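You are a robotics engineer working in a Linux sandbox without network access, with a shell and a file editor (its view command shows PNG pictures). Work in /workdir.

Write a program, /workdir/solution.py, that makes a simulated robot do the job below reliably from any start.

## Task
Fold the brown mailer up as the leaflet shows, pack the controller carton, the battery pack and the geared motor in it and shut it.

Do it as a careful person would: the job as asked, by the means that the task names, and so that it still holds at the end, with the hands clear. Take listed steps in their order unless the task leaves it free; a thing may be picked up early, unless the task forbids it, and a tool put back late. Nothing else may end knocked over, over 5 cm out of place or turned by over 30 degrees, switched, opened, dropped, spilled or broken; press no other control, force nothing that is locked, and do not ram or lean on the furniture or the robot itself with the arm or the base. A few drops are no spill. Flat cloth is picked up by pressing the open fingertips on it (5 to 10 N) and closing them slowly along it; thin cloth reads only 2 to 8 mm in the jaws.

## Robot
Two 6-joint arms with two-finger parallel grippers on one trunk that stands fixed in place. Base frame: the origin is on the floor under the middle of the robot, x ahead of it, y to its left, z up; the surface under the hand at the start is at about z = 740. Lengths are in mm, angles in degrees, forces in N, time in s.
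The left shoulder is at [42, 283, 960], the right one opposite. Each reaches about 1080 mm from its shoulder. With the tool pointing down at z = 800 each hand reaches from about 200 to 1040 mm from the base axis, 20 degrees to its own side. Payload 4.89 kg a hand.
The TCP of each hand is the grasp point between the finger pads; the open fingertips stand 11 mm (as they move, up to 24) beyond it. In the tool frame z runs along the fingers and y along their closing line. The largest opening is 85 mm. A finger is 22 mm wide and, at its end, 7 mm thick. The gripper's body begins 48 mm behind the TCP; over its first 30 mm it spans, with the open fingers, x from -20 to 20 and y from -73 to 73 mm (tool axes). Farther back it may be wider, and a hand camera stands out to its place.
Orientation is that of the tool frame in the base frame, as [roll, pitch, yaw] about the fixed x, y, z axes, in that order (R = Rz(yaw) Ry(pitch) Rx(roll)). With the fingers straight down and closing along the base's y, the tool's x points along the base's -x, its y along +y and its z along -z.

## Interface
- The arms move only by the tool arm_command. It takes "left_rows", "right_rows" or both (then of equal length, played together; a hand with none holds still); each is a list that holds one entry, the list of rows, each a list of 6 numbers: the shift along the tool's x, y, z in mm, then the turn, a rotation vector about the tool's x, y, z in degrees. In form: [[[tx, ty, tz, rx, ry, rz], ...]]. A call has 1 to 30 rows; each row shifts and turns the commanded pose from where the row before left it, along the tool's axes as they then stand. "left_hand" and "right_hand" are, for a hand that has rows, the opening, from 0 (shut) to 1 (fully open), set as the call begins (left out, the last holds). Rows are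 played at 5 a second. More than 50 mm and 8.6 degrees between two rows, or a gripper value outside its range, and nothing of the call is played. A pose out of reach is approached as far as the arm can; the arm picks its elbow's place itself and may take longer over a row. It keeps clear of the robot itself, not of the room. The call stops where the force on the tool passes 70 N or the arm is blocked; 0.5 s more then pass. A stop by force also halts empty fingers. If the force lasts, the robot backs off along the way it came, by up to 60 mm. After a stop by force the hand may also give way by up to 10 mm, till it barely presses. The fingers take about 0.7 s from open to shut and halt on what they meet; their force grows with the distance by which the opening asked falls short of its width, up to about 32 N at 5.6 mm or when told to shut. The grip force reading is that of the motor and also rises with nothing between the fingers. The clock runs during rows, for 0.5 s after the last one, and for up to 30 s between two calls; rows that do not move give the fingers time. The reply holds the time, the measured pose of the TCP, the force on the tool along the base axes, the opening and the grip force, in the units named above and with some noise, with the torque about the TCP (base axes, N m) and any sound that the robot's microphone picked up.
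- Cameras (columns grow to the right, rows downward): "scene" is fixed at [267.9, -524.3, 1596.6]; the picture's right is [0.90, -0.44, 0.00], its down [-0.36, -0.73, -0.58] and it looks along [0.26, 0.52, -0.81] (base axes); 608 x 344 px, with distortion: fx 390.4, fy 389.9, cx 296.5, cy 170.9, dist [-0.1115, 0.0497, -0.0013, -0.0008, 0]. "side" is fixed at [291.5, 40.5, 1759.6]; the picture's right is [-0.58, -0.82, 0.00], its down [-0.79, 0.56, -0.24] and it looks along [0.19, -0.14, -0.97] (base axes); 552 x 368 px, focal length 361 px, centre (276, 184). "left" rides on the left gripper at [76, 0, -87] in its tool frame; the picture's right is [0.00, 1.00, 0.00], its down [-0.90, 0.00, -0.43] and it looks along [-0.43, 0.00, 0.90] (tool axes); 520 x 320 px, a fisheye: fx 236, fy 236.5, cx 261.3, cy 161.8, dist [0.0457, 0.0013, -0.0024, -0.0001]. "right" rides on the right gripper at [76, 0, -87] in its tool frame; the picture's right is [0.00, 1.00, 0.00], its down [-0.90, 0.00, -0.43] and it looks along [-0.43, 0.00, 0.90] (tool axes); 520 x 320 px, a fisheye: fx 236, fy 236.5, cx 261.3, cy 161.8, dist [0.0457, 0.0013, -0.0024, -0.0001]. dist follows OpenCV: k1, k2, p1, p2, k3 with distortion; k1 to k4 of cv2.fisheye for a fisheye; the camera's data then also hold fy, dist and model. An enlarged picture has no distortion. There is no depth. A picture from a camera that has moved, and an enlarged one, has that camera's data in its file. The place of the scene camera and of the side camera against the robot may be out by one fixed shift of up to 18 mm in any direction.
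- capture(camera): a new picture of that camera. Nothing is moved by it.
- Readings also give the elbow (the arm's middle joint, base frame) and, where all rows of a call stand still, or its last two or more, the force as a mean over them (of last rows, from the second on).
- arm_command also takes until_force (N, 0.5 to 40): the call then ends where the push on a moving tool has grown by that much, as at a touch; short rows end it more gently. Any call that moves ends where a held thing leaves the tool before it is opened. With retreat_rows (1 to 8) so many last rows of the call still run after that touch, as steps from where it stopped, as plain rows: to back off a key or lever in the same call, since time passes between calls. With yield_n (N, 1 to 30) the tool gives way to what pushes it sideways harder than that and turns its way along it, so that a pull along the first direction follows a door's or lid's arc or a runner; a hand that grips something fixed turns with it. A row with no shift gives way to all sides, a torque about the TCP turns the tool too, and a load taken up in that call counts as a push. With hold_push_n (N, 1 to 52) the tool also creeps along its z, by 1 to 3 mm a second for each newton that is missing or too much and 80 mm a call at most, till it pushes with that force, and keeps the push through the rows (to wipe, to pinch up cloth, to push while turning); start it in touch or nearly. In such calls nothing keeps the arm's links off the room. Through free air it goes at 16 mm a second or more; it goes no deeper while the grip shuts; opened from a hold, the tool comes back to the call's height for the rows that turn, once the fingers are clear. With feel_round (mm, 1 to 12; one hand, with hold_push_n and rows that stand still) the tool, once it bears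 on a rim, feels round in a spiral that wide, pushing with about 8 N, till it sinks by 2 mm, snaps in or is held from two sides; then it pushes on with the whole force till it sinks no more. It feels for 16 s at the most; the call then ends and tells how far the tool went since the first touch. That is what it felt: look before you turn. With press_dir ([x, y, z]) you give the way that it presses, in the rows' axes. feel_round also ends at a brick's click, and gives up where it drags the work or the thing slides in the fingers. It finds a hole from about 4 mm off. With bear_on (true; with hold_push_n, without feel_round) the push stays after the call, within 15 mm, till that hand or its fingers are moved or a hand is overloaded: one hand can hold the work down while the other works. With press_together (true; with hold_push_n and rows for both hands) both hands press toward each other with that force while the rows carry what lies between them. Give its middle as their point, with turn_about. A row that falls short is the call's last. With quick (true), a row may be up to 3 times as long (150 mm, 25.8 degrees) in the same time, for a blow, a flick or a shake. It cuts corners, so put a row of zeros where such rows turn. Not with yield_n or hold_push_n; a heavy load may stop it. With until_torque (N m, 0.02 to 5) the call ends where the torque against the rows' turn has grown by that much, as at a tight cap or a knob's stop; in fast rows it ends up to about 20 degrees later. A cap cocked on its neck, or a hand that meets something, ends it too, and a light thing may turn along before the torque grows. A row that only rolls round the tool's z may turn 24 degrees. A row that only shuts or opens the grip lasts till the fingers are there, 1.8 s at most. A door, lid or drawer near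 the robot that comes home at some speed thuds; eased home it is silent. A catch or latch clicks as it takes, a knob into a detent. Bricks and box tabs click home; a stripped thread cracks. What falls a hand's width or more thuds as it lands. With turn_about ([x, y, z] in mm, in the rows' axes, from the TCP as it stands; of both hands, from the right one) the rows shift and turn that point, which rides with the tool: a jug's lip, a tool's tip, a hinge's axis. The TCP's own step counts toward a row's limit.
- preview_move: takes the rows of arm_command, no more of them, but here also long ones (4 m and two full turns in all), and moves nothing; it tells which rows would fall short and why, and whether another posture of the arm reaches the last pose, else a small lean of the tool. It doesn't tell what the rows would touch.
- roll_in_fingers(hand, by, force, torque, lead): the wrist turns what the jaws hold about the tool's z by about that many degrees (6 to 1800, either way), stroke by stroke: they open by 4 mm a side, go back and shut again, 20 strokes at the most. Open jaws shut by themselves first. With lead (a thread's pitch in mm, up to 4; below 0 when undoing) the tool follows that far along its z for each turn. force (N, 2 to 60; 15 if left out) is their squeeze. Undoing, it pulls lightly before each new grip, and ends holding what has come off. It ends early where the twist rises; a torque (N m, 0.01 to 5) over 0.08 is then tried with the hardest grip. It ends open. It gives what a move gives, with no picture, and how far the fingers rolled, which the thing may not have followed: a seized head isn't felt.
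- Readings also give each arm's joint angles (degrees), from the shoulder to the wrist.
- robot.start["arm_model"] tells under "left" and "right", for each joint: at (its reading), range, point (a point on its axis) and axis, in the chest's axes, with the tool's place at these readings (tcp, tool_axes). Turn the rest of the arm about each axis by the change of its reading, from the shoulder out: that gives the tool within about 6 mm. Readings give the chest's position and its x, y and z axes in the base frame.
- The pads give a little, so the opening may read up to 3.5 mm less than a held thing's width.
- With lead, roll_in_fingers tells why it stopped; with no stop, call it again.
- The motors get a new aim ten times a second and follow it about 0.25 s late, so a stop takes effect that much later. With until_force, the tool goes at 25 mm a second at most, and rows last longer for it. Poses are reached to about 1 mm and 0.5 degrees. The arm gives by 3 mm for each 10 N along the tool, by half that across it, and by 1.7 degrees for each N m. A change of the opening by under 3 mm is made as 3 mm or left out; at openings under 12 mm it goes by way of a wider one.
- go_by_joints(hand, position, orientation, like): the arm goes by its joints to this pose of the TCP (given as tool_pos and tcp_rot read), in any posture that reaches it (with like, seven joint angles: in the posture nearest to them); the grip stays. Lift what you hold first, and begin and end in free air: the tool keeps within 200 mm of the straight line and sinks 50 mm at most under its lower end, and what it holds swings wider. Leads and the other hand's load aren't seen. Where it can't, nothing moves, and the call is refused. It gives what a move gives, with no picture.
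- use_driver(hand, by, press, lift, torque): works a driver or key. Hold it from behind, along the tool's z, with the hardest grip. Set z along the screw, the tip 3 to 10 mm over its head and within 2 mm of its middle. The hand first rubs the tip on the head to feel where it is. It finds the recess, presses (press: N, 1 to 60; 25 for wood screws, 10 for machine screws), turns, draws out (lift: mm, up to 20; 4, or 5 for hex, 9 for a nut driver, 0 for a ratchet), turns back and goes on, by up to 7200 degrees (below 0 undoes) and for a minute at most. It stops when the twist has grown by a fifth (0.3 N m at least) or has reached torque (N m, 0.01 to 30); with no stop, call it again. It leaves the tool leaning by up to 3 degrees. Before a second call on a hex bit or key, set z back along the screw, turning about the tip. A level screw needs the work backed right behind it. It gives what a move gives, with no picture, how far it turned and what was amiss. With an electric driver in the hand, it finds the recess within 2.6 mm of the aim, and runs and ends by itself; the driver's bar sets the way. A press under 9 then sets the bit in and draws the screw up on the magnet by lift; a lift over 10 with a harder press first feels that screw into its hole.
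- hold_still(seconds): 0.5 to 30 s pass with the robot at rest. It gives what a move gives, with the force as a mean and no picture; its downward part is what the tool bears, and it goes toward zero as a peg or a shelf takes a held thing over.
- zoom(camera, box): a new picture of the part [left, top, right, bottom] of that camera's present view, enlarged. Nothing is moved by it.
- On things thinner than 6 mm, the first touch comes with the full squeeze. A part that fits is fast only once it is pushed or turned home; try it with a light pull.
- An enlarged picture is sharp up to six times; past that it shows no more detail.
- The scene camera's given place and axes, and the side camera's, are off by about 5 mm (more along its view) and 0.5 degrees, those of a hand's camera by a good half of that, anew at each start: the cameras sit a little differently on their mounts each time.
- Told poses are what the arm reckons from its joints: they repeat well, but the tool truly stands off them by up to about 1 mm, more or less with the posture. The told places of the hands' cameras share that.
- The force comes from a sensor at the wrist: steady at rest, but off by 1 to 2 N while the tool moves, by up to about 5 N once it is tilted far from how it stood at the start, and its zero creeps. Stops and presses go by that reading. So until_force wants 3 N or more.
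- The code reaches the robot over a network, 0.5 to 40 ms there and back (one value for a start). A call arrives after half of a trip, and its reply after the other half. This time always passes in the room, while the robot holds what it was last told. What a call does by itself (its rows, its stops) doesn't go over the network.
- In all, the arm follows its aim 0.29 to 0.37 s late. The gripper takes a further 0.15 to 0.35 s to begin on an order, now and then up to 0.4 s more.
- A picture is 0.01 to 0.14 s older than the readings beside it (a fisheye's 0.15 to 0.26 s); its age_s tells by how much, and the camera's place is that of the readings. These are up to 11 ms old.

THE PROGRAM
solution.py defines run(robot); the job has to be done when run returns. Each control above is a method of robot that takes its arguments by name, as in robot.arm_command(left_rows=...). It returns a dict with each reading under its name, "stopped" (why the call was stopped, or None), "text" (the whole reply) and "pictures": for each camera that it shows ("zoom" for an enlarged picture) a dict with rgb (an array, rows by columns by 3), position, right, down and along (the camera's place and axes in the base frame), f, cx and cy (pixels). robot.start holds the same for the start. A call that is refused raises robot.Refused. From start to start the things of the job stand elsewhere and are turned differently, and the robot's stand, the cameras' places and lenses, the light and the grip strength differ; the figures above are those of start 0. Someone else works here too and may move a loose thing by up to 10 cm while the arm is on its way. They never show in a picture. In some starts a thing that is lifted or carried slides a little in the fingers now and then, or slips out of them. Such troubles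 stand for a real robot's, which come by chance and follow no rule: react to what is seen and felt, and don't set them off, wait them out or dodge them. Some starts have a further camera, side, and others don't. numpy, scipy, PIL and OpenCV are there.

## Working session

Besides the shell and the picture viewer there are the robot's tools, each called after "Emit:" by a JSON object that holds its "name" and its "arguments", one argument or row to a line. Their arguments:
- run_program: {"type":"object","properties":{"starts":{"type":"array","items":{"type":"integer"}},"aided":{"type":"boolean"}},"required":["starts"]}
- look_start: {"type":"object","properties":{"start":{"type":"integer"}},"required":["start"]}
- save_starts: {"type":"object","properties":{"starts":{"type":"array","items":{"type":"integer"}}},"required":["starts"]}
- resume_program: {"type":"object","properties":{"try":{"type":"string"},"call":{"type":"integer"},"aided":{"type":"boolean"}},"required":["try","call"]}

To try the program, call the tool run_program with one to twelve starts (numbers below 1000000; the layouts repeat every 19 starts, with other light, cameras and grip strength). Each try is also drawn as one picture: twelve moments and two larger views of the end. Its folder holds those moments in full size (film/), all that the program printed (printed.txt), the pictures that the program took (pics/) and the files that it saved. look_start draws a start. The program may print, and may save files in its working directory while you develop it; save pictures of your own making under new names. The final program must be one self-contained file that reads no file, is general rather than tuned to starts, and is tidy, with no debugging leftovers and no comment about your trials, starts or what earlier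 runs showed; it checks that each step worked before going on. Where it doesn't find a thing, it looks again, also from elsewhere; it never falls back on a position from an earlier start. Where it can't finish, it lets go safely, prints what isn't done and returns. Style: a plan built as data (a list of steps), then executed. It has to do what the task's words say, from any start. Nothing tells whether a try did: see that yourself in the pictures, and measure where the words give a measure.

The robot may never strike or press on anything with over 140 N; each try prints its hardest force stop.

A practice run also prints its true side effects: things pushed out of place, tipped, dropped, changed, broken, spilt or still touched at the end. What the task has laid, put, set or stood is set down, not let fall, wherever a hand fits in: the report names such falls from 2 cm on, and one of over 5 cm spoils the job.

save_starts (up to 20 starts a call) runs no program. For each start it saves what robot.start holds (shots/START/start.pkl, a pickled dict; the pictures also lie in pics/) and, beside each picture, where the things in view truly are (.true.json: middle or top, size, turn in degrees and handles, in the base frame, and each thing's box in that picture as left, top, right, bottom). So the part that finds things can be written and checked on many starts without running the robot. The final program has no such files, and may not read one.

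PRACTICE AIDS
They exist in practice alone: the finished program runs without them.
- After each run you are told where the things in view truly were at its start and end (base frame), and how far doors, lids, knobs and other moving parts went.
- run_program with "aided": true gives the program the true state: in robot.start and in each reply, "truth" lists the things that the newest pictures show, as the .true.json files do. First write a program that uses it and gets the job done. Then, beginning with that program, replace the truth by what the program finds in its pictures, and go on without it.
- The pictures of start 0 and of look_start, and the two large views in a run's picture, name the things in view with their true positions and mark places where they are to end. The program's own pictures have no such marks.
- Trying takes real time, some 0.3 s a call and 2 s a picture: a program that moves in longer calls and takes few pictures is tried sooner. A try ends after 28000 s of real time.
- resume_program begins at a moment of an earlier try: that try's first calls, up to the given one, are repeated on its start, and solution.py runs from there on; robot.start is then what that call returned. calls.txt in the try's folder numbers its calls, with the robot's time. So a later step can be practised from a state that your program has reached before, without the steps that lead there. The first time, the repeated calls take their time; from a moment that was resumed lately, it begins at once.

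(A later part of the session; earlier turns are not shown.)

Emit:
{"name": "run_program", "arguments": {
  "starts": [106,108,109,111,112,113]
}}

```text
start 106: the program ran to its end; ended at 690 s after 399 calls; force stops 0; side effects: none; picture: runs/071_start106/film.png
truly, at the start (base frame, mm): brown mailer middle [424.0, 11.0, 741.0], turned -113.0 degrees; controller carton middle [644.0, -244.0, 749.0], turned -69.0 degrees; brown mailer inside top [427.0, 9.0, 743.0], turned -113.0 degrees; battery pack middle [317.0, 243.0, 749.0], turned 3.0 degrees; geared motor middle [670.0, 229.0, 749.0], turned -97.0 degrees; brown mailer right lid wing middle [549.0, -159.0, 741.0], turned to 0.0 degrees (shut 90.0, open 0.0); brown mailer tuck flap middle [670.0, -95.0, 741.0], turned to -0.0 degrees (shut 90.0, open 0.0); brown mailer right back ear middle [461.0, -132.0, 741.0], turned to 0.0 degrees (shut 90.0, open 0.0); brown mailer lid middle [590.0, -61.0, 741.0], turned to -0.0 degrees (shut 90.0, open 0.0); brown mailer back wall middle [508.0, -25.0, 741.0], turned to -0.0 degrees (shut 90.0, open 0.0); leaflet middle [835.0, -30.0, 873.0], turned -90.0 degrees; brown mailer right wall top middle [360.0, -138.0, 741.0], turned to 0.0 degrees (shut 90.0, open 0.0); brown mailer right outer wall middle [374.0, -105.0, 741.0], turned to -0.0 degrees (shut 90.0, open 0.0); brown mailer right inner wall middle [346.0, -170.0, 741.0], turned to 0.0 degrees (shut 90.0, open 0.0); brown mailer left lid wing middle [633.0, 36.0, 741.0], turned to 0.0 degrees (shut 90.0, open 0.0); brown mailer left inner wall middle [502.0, 192.0, 741.0], turned to 0.0 degrees (shut 90.0, open 0.0)
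truly, at the end (base frame, mm): brown mailer middle [461.0, 2.0, 741.0], turned -90.0 degrees; controller carton middle [465.0, -45.0, 752.0], turned -2.0 degrees; brown mailer inside top [465.0, 2.0, 743.0], turned -90.0 degrees; battery pack middle [471.0, 56.0, 752.0], turned 1.0 degrees; geared motor middle [468.0, 10.0, 752.0], turned -180.0 degrees; brown mailer right wall top middle [461.0, -88.0, 806.0], turned to 92.3 degrees (shut 90.0, open 0.0); brown mailer left wall top middle [462.0, 93.0, 806.0], turned to 91.6 degrees (shut 90.0, open 0.0); brown mailer right lid wing middle [462.0, -80.0, 780.0], turned to 89.9 degrees (shut 90.0, open 0.0); brown mailer left lid wing middle [463.0, 85.0, 780.0], turned to 89.1 degrees (shut 90.0, open 0.0); brown mailer right outer wall middle [461.0, -91.0, 774.0], turned to 89.6 degrees (shut 90.0, open 0.0); brown mailer left outer wall middle [462.0, 96.0, 774.0], turned to 89.6 degrees (shut 90.0, open 0.0); brown mailer right inner wall middle [461.0, -84.0, 774.0], turned to 87.0 degrees (shut 90.0, open 0.0); brown mailer left inner wall middle [462.0, 89.0, 774.0], turned to 87.8 degrees (shut 90.0, open 0.0); brown mailer right front ear middle [428.0, -87.0, 773.0], turned to 89.5 degrees (shut 90.0, open 0.0); brown mailer right back ear middle [493.0, -88.0, 772.0], turned to 89.5 degrees (shut 90.0, open 0.0); brown mailer left front ear middle [429.0, 93.0, 773.0], turned to 89.5 degrees (shut 90.0, open 0.0)
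truly, parts that move: brown mailer right lid wing turns from 90 (shut) to 0 (open) degrees: 0 at the start, 0 to 155.5 on the way, 89.9 at the end; brown mailer tuck flap turns from 90 (shut) to 0 (open) degrees: -0 at the start, -32.6 to 114.3 on the way, 88.4 at the end; brown mailer right back ear turns from 90 (shut) to 0 (open) degrees: 0 at the start, -1.4 to 146.6 on the way, 89.5 at the end; brown mailer lid turns from 90 (shut) to 0 (open) degrees: -0 at the start, -52.6 to 91.2 on the way, 91.2 at the end; brown mailer back wall turns from 90 (shut) to 0 (open) degrees: -0 at the start, -0.2 to 135.3 on the way, 91.1 at the end; brown mailer right wall top turns from 90 (shut) to 0 (open) degrees: 0 at the start, 0 to 99.7 on the way, 92.3 at the end; brown mailer right outer wall turns from 90 (shut) to 0 (open) degrees: -0 at the start, -0 to 90.4 on the way, 89.6 at the end; brown mailer right inner wall turns from 90 (shut) to 0 (open) degrees: 0 at the start, 0 to 110.6 on the way, 87 at the end
The mailer is packed and shut.

start 108: the program ran to its end; ended at 660 s after 396 calls; force stops 0; side effects: none; picture: runs/071_start108/film.png
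truly, at the start (base frame, mm): brown mailer middle [378.0, -56.0, 741.0], turned -69.0 degrees; controller carton middle [379.0, -414.0, 749.0], turned 74.0 degrees; brown mailer inside top [381.0, -55.0, 743.0], turned -69.0 degrees; battery pack middle [477.0, 333.0, 749.0], turned -98.0 degrees; geared motor middle [493.0, 209.0, 749.0], turned -83.0 degrees; brown mailer right back ear middle [503.0, -132.0, 741.0], turned to 0.0 degrees (shut 90.0, open 0.0); brown mailer right wall top middle [436.0, -207.0, 741.0], turned to 0.0 degrees (shut 90.0, open 0.0); brown mailer right inner wall middle [448.0, -240.0, 741.0], turned to 0.0 degrees (shut 90.0, open 0.0); brown mailer right lid wing middle [586.0, -90.0, 741.0], turned to 0.0 degrees (shut 90.0, open 0.0); brown mailer right outer wall middle [423.0, -174.0, 741.0], turned to -0.0 degrees (shut 90.0, open 0.0); brown mailer tuck flap middle [627.0, 40.0, 741.0], turned to -0.0 degrees (shut 90.0, open 0.0); brown mailer left lid wing middle [509.0, 108.0, 741.0], turned to 0.0 degrees (shut 90.0, open 0.0); brown mailer back wall middle [463.0, -23.0, 741.0], turned to -0.0 degrees (shut 90.0, open 0.0); brown mailer lid middle [547.0, 9.0, 741.0], turned to -0.0 degrees (shut 90.0, open 0.0); brown mailer right front ear middle [335.0, -197.0, 741.0], turned to -0.0 degrees (shut 90.0, open 0.0); leaflet middle [834.0, -61.0, 873.0], turned -95.0 degrees
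truly, at the end (base frame, mm): brown mailer middle [448.0, -47.0, 741.0], turned -93.0 degrees; controller carton middle [449.0, -95.0, 752.0], turned -5.0 degrees; brown mailer inside top [452.0, -47.0, 743.0], turned -93.0 degrees; battery pack middle [458.0, 7.0, 752.0], turned 178.0 degrees; geared motor middle [451.0, -40.0, 752.0], turned -4.0 degrees; brown mailer right wall top middle [443.0, -137.0, 806.0], turned to 92.8 degrees (shut 90.0, open 0.0); brown mailer left wall top middle [453.0, 43.0, 806.0], turned to 91.9 degrees (shut 90.0, open 0.0); brown mailer right lid wing middle [445.0, -129.0, 780.0], turned to 89.1 degrees (shut 90.0, open 0.0); brown mailer left lid wing middle [453.0, 35.0, 780.0], turned to 89.1 degrees (shut 90.0, open 0.0); brown mailer right outer wall middle [443.0, -140.0, 774.0], turned to 89.6 degrees (shut 90.0, open 0.0); brown mailer left outer wall middle [453.0, 47.0, 774.0], turned to 89.6 degrees (shut 90.0, open 0.0); brown mailer right inner wall middle [444.0, -133.0, 774.0], turned to 86.6 degrees (shut 90.0, open 0.0); brown mailer left inner wall middle [453.0, 39.0, 774.0], turned to 87.4 degrees (shut 90.0, open 0.0); brown mailer left front ear middle [420.0, 45.0, 773.0], turned to 89.5 degrees (shut 90.0, open 0.0); brown mailer right back ear middle [475.0, -138.0, 772.0], turned to 89.5 degrees (shut 90.0, open 0.0); brown mailer right front ear middle [410.0, -135.0, 773.0], turned to 89.5 degrees (shut 90.0, open 0.0)
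truly, parts that move: brown mailer right back ear turns from 90 (shut) to 0 (open) degrees: 0 at the start, -1.3 to 149 on the way, 89.5 at the end; brown mailer right wall top turns from 90 (shut) to 0 (open) degrees: 0 at the start, 0 to 99.7 on the way, 92.8 at the end; brown mailer right inner wall turns from 90 (shut) to 0 (open) degrees: 0 at the start, 0 to 109.9 on the way, 86.6 at the end; brown mailer right lid wing turns from 90 (shut) to 0 (open) degrees: 0 at the start, 0 to 153.8 on the way, 89.1 at the end; brown mailer right outer wall turns from 90 (shut) to 0 (open) degrees: -0 at the start, -0.1 to 90.4 on the way, 89.6 at the end; brown mailer tuck flap turns from 90 (shut) to 0 (open) degrees: -0 at the start, -33.5 to 110.3 on the way, 88.5 at the end; brown mailer left lid wing turns from 90 (shut) to 0 (open) degrees: 0 at the start, -0.5 to 151.1 on the way, 89.1 at the end; brown mailer back wall turns from 90 (shut) to 0 (open) degrees: -0 at the start, -0.1 to 135.2 on the way, 91.2 at the end
The mailer is packed and shut.

start 109: the program ran to its end; ended at 653 s after 396 calls; force stops 0; side effects: none; picture: runs/071_start109/film.png
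truly, at the start (base frame, mm): brown mailer middle [481.0, 49.0, 741.0], turned -126.0 degrees; controller carton middle [640.0, -241.0, 749.0], turned -90.0 degrees; brown mailer inside top [484.0, 47.0, 743.0], turned -126.0 degrees; battery pack middle [524.0, 345.0, 749.0], turned 177.0 degrees; geared motor middle [618.0, 357.0, 749.0], turned 171.0 degrees; brown mailer right lid wing middle [566.0, -143.0, 741.0], turned to 0.0 degrees (shut 90.0, open 0.0); brown mailer right back ear middle [485.0, -98.0, 741.0], turned to 0.0 degrees (shut 90.0, open 0.0); brown mailer lid middle [628.0, -57.0, 741.0], turned to -0.0 degrees (shut 90.0, open 0.0); brown mailer back wall middle [555.0, -4.0, 741.0], turned to -0.0 degrees (shut 90.0, open 0.0); brown mailer tuck flap middle [697.0, -108.0, 741.0], turned to -0.0 degrees (shut 90.0, open 0.0); brown mailer right outer wall middle [407.0, -53.0, 741.0], turned to -0.0 degrees (shut 90.0, open 0.0); brown mailer right wall top middle [386.0, -82.0, 741.0], turned to 0.0 degrees (shut 90.0, open 0.0); brown mailer right inner wall middle [365.0, -110.0, 741.0], turned to 0.0 degrees (shut 90.0, open 0.0); brown mailer left lid wing middle [690.0, 28.0, 741.0], turned to 0.0 degrees (shut 90.0, open 0.0); brown mailer left inner wall middle [596.0, 209.0, 741.0], turned to 0.0 degrees (shut 90.0, open 0.0); brown mailer left back ear middle [622.0, 91.0, 741.0], turned to 0.0 degrees (shut 90.0, open 0.0)
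truly, at the end (base frame, mm): brown mailer middle [449.0, 40.0, 741.0], turned -93.0 degrees; controller carton middle [447.0, -7.0, 752.0], turned -4.0 degrees; brown mailer inside top [453.0, 39.0, 743.0], turned -93.0 degrees; battery pack middle [453.0, 93.0, 752.0], turned 178.0 degrees; geared motor middle [448.0, 47.0, 752.0], turned 177.0 degrees; brown mailer right wall top middle [444.0, -50.0, 806.0], turned to 93.4 degrees (shut 90.0, open 0.0); brown mailer left wall top middle [453.0, 130.0, 806.0], turned to 92.2 degrees (shut 90.0, open 0.0); brown mailer right lid wing middle [445.0, -43.0, 780.0], turned to 89.1 degrees (shut 90.0, open 0.0); brown mailer left lid wing middle [453.0, 122.0, 780.0], turned to 89.9 degrees (shut 90.0, open 0.0); brown mailer right outer wall middle [444.0, -54.0, 774.0], turned to 89.6 degrees (shut 90.0, open 0.0); brown mailer left outer wall middle [453.0, 133.0, 774.0], turned to 89.6 degrees (shut 90.0, open 0.0); brown mailer right inner wall middle [445.0, -47.0, 774.0], turned to 86.0 degrees (shut 90.0, open 0.0); brown mailer left inner wall middle [453.0, 126.0, 774.0], turned to 87.2 degrees (shut 90.0, open 0.0); brown mailer left front ear middle [420.0, 131.0, 773.0], turned to 89.5 degrees (shut 90.0, open 0.0); brown mailer right back ear middle [476.0, -52.0, 772.0], turned to 89.5 degrees (shut 90.0, open 0.0); brown mailer right front ear middle [411.0, -49.0, 773.0], turned to 89.5 degrees (shut 90.0, open 0.0)
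truly, parts that move: brown mailer right lid wing turns from 90 (shut) to 0 (open) degrees: 0 at the start, 0 to 152.3 on the way, 89.1 at the end; brown mailer right back ear turns from 90 (shut) to 0 (open) degrees: 0 at the start, -1.3 to 148.7 on the way, 89.5 at the end; brown mailer lid turns from 90 (shut) to 0 (open) degrees: -0 at the start, -50.2 to 91.1 on the way, 91.1 at the end; brown mailer back wall turns from 90 (shut) to 0 (open) degrees: -0 at the start, -0.1 to 136.1 on the way, 91.2 at the end; brown mailer tuck flap turns from 90 (shut) to 0 (open) degrees: -0 at the start, -31.8 to 111.7 on the way, 88.5 at the end; brown mailer right outer wall turns from 90 (shut) to 0 (open) degrees: -0 at the start, -0 to 90.4 on the way, 89.6 at the end; brown mailer right wall top turns from 90 (shut) to 0 (open) degrees: 0 at the start, 0 to 99.2 on the way, 93.4 at the end; brown mailer right inner wall turns from 90 (shut) to 0 (open) degrees: 0 at the start, 0 to 108.8 on the way, 86 at the end
The mailer is packed and shut.

start 111: the program ran to its end; ended at 698 s after 431 calls; force stops 0; side effects: none; picture: runs/071_start111/film.png
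truly, at the start (base frame, mm): brown mailer middle [326.0, 4.0, 741.0], turned -79.0 degrees; controller carton middle [531.0, -316.0, 749.0], turned 46.0 degrees; brown mailer inside top [330.0, 5.0, 743.0], turned -79.0 degrees; battery pack middle [575.0, 194.0, 749.0], turned -70.0 degrees; geared motor middle [594.0, 318.0, 749.0], turned 18.0 degrees; brown mailer right lid wing middle [525.0, -66.0, 741.0], turned to 0.0 degrees (shut 90.0, open 0.0); leaflet middle [785.0, -73.0, 873.0], turned -93.0 degrees; brown mailer right back ear middle [437.0, -93.0, 741.0], turned to 0.0 degrees (shut 90.0, open 0.0); brown mailer right inner wall middle [363.0, -189.0, 741.0], turned to 0.0 degrees (shut 90.0, open 0.0); brown mailer right wall top middle [357.0, -155.0, 741.0], turned to 0.0 degrees (shut 90.0, open 0.0); brown mailer right outer wall middle [350.0, -120.0, 741.0], turned to -0.0 degrees (shut 90.0, open 0.0); brown mailer lid middle [504.0, 38.0, 741.0], turned to -0.0 degrees (shut 90.0, open 0.0); brown mailer tuck flap middle [589.0, 55.0, 741.0], turned to -0.0 degrees (shut 90.0, open 0.0); brown mailer back wall middle [416.0, 21.0, 741.0], turned to -0.0 degrees (shut 90.0, open 0.0); brown mailer right front ear middle [260.0, -127.0, 741.0], turned to -0.0 degrees (shut 90.0, open 0.0); brown mailer left lid wing middle [485.0, 143.0, 741.0], turned to 0.0 degrees (shut 90.0, open 0.0)
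truly, at the end (base frame, mm): brown mailer middle [446.0, 1.0, 741.0], turned -92.0 degrees; controller carton middle [446.0, -48.0, 752.0], turned -4.0 degrees; brown mailer inside top [450.0, 0.0, 743.0], turned -92.0 degrees; battery pack middle [450.0, 54.0, 752.0], turned -1.0 degrees; geared motor middle [444.0, 6.0, 752.0], turned -2.0 degrees; brown mailer left wall top middle [449.0, 91.0, 806.0], turned to 92.4 degrees (shut 90.0, open 0.0); brown mailer right wall top middle [443.0, -90.0, 806.0], turned to 92.8 degrees (shut 90.0, open 0.0); brown mailer left lid wing middle [450.0, 83.0, 780.0], turned to 89.1 degrees (shut 90.0, open 0.0); brown mailer right lid wing middle [444.0, -82.0, 780.0], turned to 89.1 degrees (shut 90.0, open 0.0); brown mailer right outer wall middle [442.0, -93.0, 774.0], turned to 89.6 degrees (shut 90.0, open 0.0); brown mailer left outer wall middle [449.0, 94.0, 774.0], turned to 89.6 degrees (shut 90.0, open 0.0); brown mailer left inner wall middle [449.0, 87.0, 774.0], turned to 86.9 degrees (shut 90.0, open 0.0); brown mailer right inner wall middle [443.0, -86.0, 774.0], turned to 86.5 degrees (shut 90.0, open 0.0); brown mailer left front ear middle [416.0, 92.0, 773.0], turned to 89.5 degrees (shut 90.0, open 0.0); brown mailer right back ear middle [475.0, -91.0, 772.0], turned to 89.5 degrees (shut 90.0, open 0.0); brown mailer right front ear middle [410.0, -88.0, 773.0], turned to 89.5 degrees (shut 90.0, open 0.0)
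truly, parts that move: brown mailer right lid wing turns from 90 (shut) to 0 (open) degrees: 0 at the start, -0.1 to 152.7 on the way, 89.1 at the end; brown mailer right back ear turns from 90 (shut) to 0 (open) degrees: 0 at the start, -1.7 to 149.3 on the way, 89.5 at the end; brown mailer right inner wall turns from 90 (shut) to 0 (open) degrees: 0 at the start, 0 to 109 on the way, 86.5 at the end; brown mailer right wall top turns from 90 (shut) to 0 (open) degrees: 0 at the start, 0 to 99.6 on the way, 92.8 at the end; brown mailer right outer wall turns from 90 (shut) to 0 (open) degrees: -0 at the start, -0.1 to 90.4 on the way, 89.6 at the end; brown mailer lid turns from 90 (shut) to 0 (open) degrees: -0 at the start, -53 to 91.3 on the way, 91.3 at the end; brown mailer tuck flap turns from 90 (shut) to 0 (open) degrees: -0 at the start, -32.4 to 109.6 on the way, 88.3 at the end; brown mailer back wall turns from 90 (shut) to 0 (open) degrees: -0 at the start, -0.1 to 135.7 on the way, 91.1 at the end
pack the battery pack: stopped in row 8 (left hand): the held thing left the tool; the commanded pose is now the measured one
The mailer is packed and shut.

start 112: the program ran to its end; ended at 683 s after 399 calls; force stops 0; side effects: none; picture: runs/071_start112/film.png
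truly, at the start (base frame, mm): brown mailer middle [360.0, 31.0, 741.0], turned -108.0 degrees; controller carton middle [416.0, -311.0, 749.0], turned 142.0 degrees; brown mailer inside top [363.0, 30.0, 743.0], turned -108.0 degrees; battery pack middle [534.0, 185.0, 749.0], turned 161.0 degrees; geared motor middle [345.0, 326.0, 749.0], turned 52.0 degrees; brown mailer right lid wing middle [501.0, -125.0, 741.0], turned to 0.0 degrees (shut 90.0, open 0.0); brown mailer tuck flap middle [615.0, -50.0, 741.0], turned to -0.0 degrees (shut 90.0, open 0.0); brown mailer lid middle [533.0, -24.0, 741.0], turned to -0.0 degrees (shut 90.0, open 0.0); brown mailer right back ear middle [410.0, -107.0, 741.0], turned to 0.0 degrees (shut 90.0, open 0.0); leaflet middle [783.0, -32.0, 873.0], turned -92.0 degrees; brown mailer back wall middle [447.0, 4.0, 741.0], turned to -0.0 degrees (shut 90.0, open 0.0); brown mailer left inner wall middle [419.0, 219.0, 741.0], turned to 0.0 degrees (shut 90.0, open 0.0); brown mailer left lid wing middle [565.0, 77.0, 741.0], turned to 0.0 degrees (shut 90.0, open 0.0); brown mailer right outer wall middle [322.0, -89.0, 741.0], turned to -0.0 degrees (shut 90.0, open 0.0); brown mailer right wall top middle [311.0, -123.0, 741.0], turned to 0.0 degrees (shut 90.0, open 0.0); brown mailer left wall top middle [409.0, 186.0, 741.0], turned to 0.0 degrees (shut 90.0, open 0.0)
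truly, at the end (base frame, mm): brown mailer middle [449.0, 24.0, 741.0], turned -91.0 degrees; controller carton middle [451.0, -23.0, 752.0], turned 178.0 degrees; brown mailer inside top [453.0, 24.0, 743.0], turned -91.0 degrees; battery pack middle [456.0, 79.0, 752.0], turned -180.0 degrees; geared motor middle [452.0, 32.0, 752.0], turned -1.0 degrees; brown mailer right wall top middle [448.0, -66.0, 806.0], turned to 93.0 degrees (shut 90.0, open 0.0); brown mailer left wall top middle [450.0, 114.0, 806.0], turned to 92.4 degrees (shut 90.0, open 0.0); brown mailer right lid wing middle [449.0, -58.0, 780.0], turned to 89.1 degrees (shut 90.0, open 0.0); brown mailer left lid wing middle [451.0, 106.0, 780.0], turned to 89.8 degrees (shut 90.0, open 0.0); brown mailer right outer wall middle [448.0, -69.0, 774.0], turned to 89.6 degrees (shut 90.0, open 0.0); brown mailer left outer wall middle [450.0, 118.0, 774.0], turned to 89.6 degrees (shut 90.0, open 0.0); brown mailer right inner wall middle [448.0, -62.0, 774.0], turned to 86.3 degrees (shut 90.0, open 0.0); brown mailer left inner wall middle [450.0, 111.0, 774.0], turned to 87.0 degrees (shut 90.0, open 0.0); brown mailer right front ear middle [415.0, -65.0, 773.0], turned to 89.5 degrees (shut 90.0, open 0.0); brown mailer right back ear middle [480.0, -66.0, 772.0], turned to 89.5 degrees (shut 90.0, open 0.0); brown mailer left front ear middle [417.0, 115.0, 773.0], turned to 89.5 degrees (shut 90.0, open 0.0)
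truly, parts that move: brown mailer right lid wing turns from 90 (shut) to 0 (open) degrees: 0 at the start, 0 to 150.2 on the way, 89.1 at the end; brown mailer tuck flap turns from 90 (shut) to 0 (open) degrees: -0 at the start, -32.2 to 115.2 on the way, 88.5 at the end; brown mailer lid turns from 90 (shut) to 0 (open) degrees: -0 at the start, -53.8 to 91.1 on the way, 91.1 at the end; brown mailer right back ear turns from 90 (shut) to 0 (open) degrees: 0 at the start, -1 to 148.5 on the way, 89.5 at the end; brown mailer back wall turns from 90 (shut) to 0 (open) degrees: -0 at the start, -0.2 to 137.4 on the way, 91.2 at the end; brown mailer left inner wall turns from 90 (shut) to 0 (open) degrees: 0 at the start, 0 to 109.2 on the way, 87 at the end; brown mailer left lid wing turns from 90 (shut) to 0 (open) degrees: 0 at the start, -0.3 to 155.6 on the way, 89.8 at the end; brown mailer right outer wall turns from 90 (shut) to 0 (open) degrees: -0 at the start, -0 to 90.4 on the way, 89.6 at the end
The mailer is packed and shut.

start 113: the program ran to its end; ended at 652 s after 393 calls; force stops 0; side effects: none; picture: runs/071_start113/film.png
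truly, at the start (base frame, mm): brown mailer middle [385.0, 22.0, 741.0], turned -96.0 degrees; controller carton middle [288.0, -405.0, 749.0], turned -59.0 degrees; brown mailer inside top [389.0, 21.0, 743.0], turned -96.0 degrees; battery pack middle [252.0, 204.0, 749.0], turned 89.0 degrees; geared motor middle [421.0, 338.0, 749.0], turned -106.0 degrees; brown mailer right lid wing middle [554.0, -104.0, 741.0], turned to 0.0 degrees (shut 90.0, open 0.0); brown mailer right back ear middle [462.0, -104.0, 741.0], turned to 0.0 degrees (shut 90.0, open 0.0); brown mailer lid middle [566.0, 1.0, 741.0], turned to -0.0 degrees (shut 90.0, open 0.0); leaflet middle [787.0, -78.0, 873.0], turned -94.0 degrees; brown mailer back wall middle [476.0, 11.0, 741.0], turned to -0.0 degrees (shut 90.0, open 0.0); brown mailer tuck flap middle [651.0, -8.0, 741.0], turned to -0.0 degrees (shut 90.0, open 0.0); brown mailer right outer wall middle [371.0, -104.0, 741.0], turned to -0.0 degrees (shut 90.0, open 0.0); brown mailer right wall top middle [367.0, -139.0, 741.0], turned to 0.0 degrees (shut 90.0, open 0.0); brown mailer right inner wall middle [363.0, -174.0, 741.0], turned to 0.0 degrees (shut 90.0, open 0.0); brown mailer left inner wall middle [407.0, 217.0, 741.0], turned to 0.0 degrees (shut 90.0, open 0.0); brown mailer left wall top middle [403.0, 182.0, 741.0], turned to 0.0 degrees (shut 90.0, open 0.0)
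truly, at the end (base frame, mm): brown mailer middle [440.0, 15.0, 741.0], turned -91.0 degrees; controller carton middle [435.0, -33.0, 752.0], turned -3.0 degrees; brown mailer inside top [444.0, 14.0, 743.0], turned -91.0 degrees; battery pack middle [446.0, 68.0, 752.0], turned 179.0 degrees; geared motor middle [440.0, 21.0, 752.0], turned 178.0 degrees; brown mailer left wall top middle [442.0, 105.0, 806.0], turned to 92.4 degrees (shut 90.0, open 0.0); brown mailer right wall top middle [437.0, -76.0, 806.0], turned to 93.1 degrees (shut 90.0, open 0.0); brown mailer left lid wing middle [442.0, 97.0, 780.0], turned to 89.1 degrees (shut 90.0, open 0.0); brown mailer right lid wing middle [438.0, -68.0, 780.0], turned to 89.1 degrees (shut 90.0, open 0.0); brown mailer left outer wall middle [442.0, 108.0, 774.0], turned to 89.6 degrees (shut 90.0, open 0.0); brown mailer right outer wall middle [437.0, -79.0, 774.0], turned to 89.6 degrees (shut 90.0, open 0.0); brown mailer left inner wall middle [442.0, 101.0, 774.0], turned to 87.0 degrees (shut 90.0, open 0.0); brown mailer left front ear middle [409.0, 105.0, 773.0], turned to 89.5 degrees (shut 90.0, open 0.0); brown mailer right inner wall middle [438.0, -72.0, 774.0], turned to 86.2 degrees (shut 90.0, open 0.0); brown mailer left back ear middle [474.0, 104.0, 772.0], turned to 89.5 degrees (shut 90.0, open 0.0); brown mailer right front ear middle [404.0, -75.0, 773.0], turned to 89.5 degrees (shut 90.0, open 0.0)
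truly, parts that move: brown mailer right lid wing turns from 90 (shut) to 0 (open) degrees: 0 at the start, 0 to 154 on the way, 89.1 at the end; brown mailer right back ear turns from 90 (shut) to 0 (open) degrees: 0 at the start, -1.2 to 149.3 on the way, 89.5 at the end; brown mailer lid turns from 90 (shut) to 0 (open) degrees: -0 at the start, -54.1 to 91.1 on the way, 91.1 at the end; brown mailer back wall turns from 90 (shut) to 0 (open) degrees: -0 at the start, -0.2 to 136.6 on the way, 91.2 at the end; brown mailer tuck flap turns from 90 (shut) to 0 (open) degrees: -0 at the start, -32.5 to 109.5 on the way, 88.5 at the end; brown mailer right outer wall turns from 90 (shut) to 0 (open) degrees: -0 at the start, -0 to 90.4 on the way, 89.6 at the end; brown mailer right wall top turns from 90 (shut) to 0 (open) degrees: 0 at the start, 0 to 99.5 on the way, 93.1 at the end; brown mailer right inner wall turns from 90 (shut) to 0 (open) degrees: 0 at the start, 0 to 110 on the way, 86.2 at the end
The mailer is packed and shut.
```

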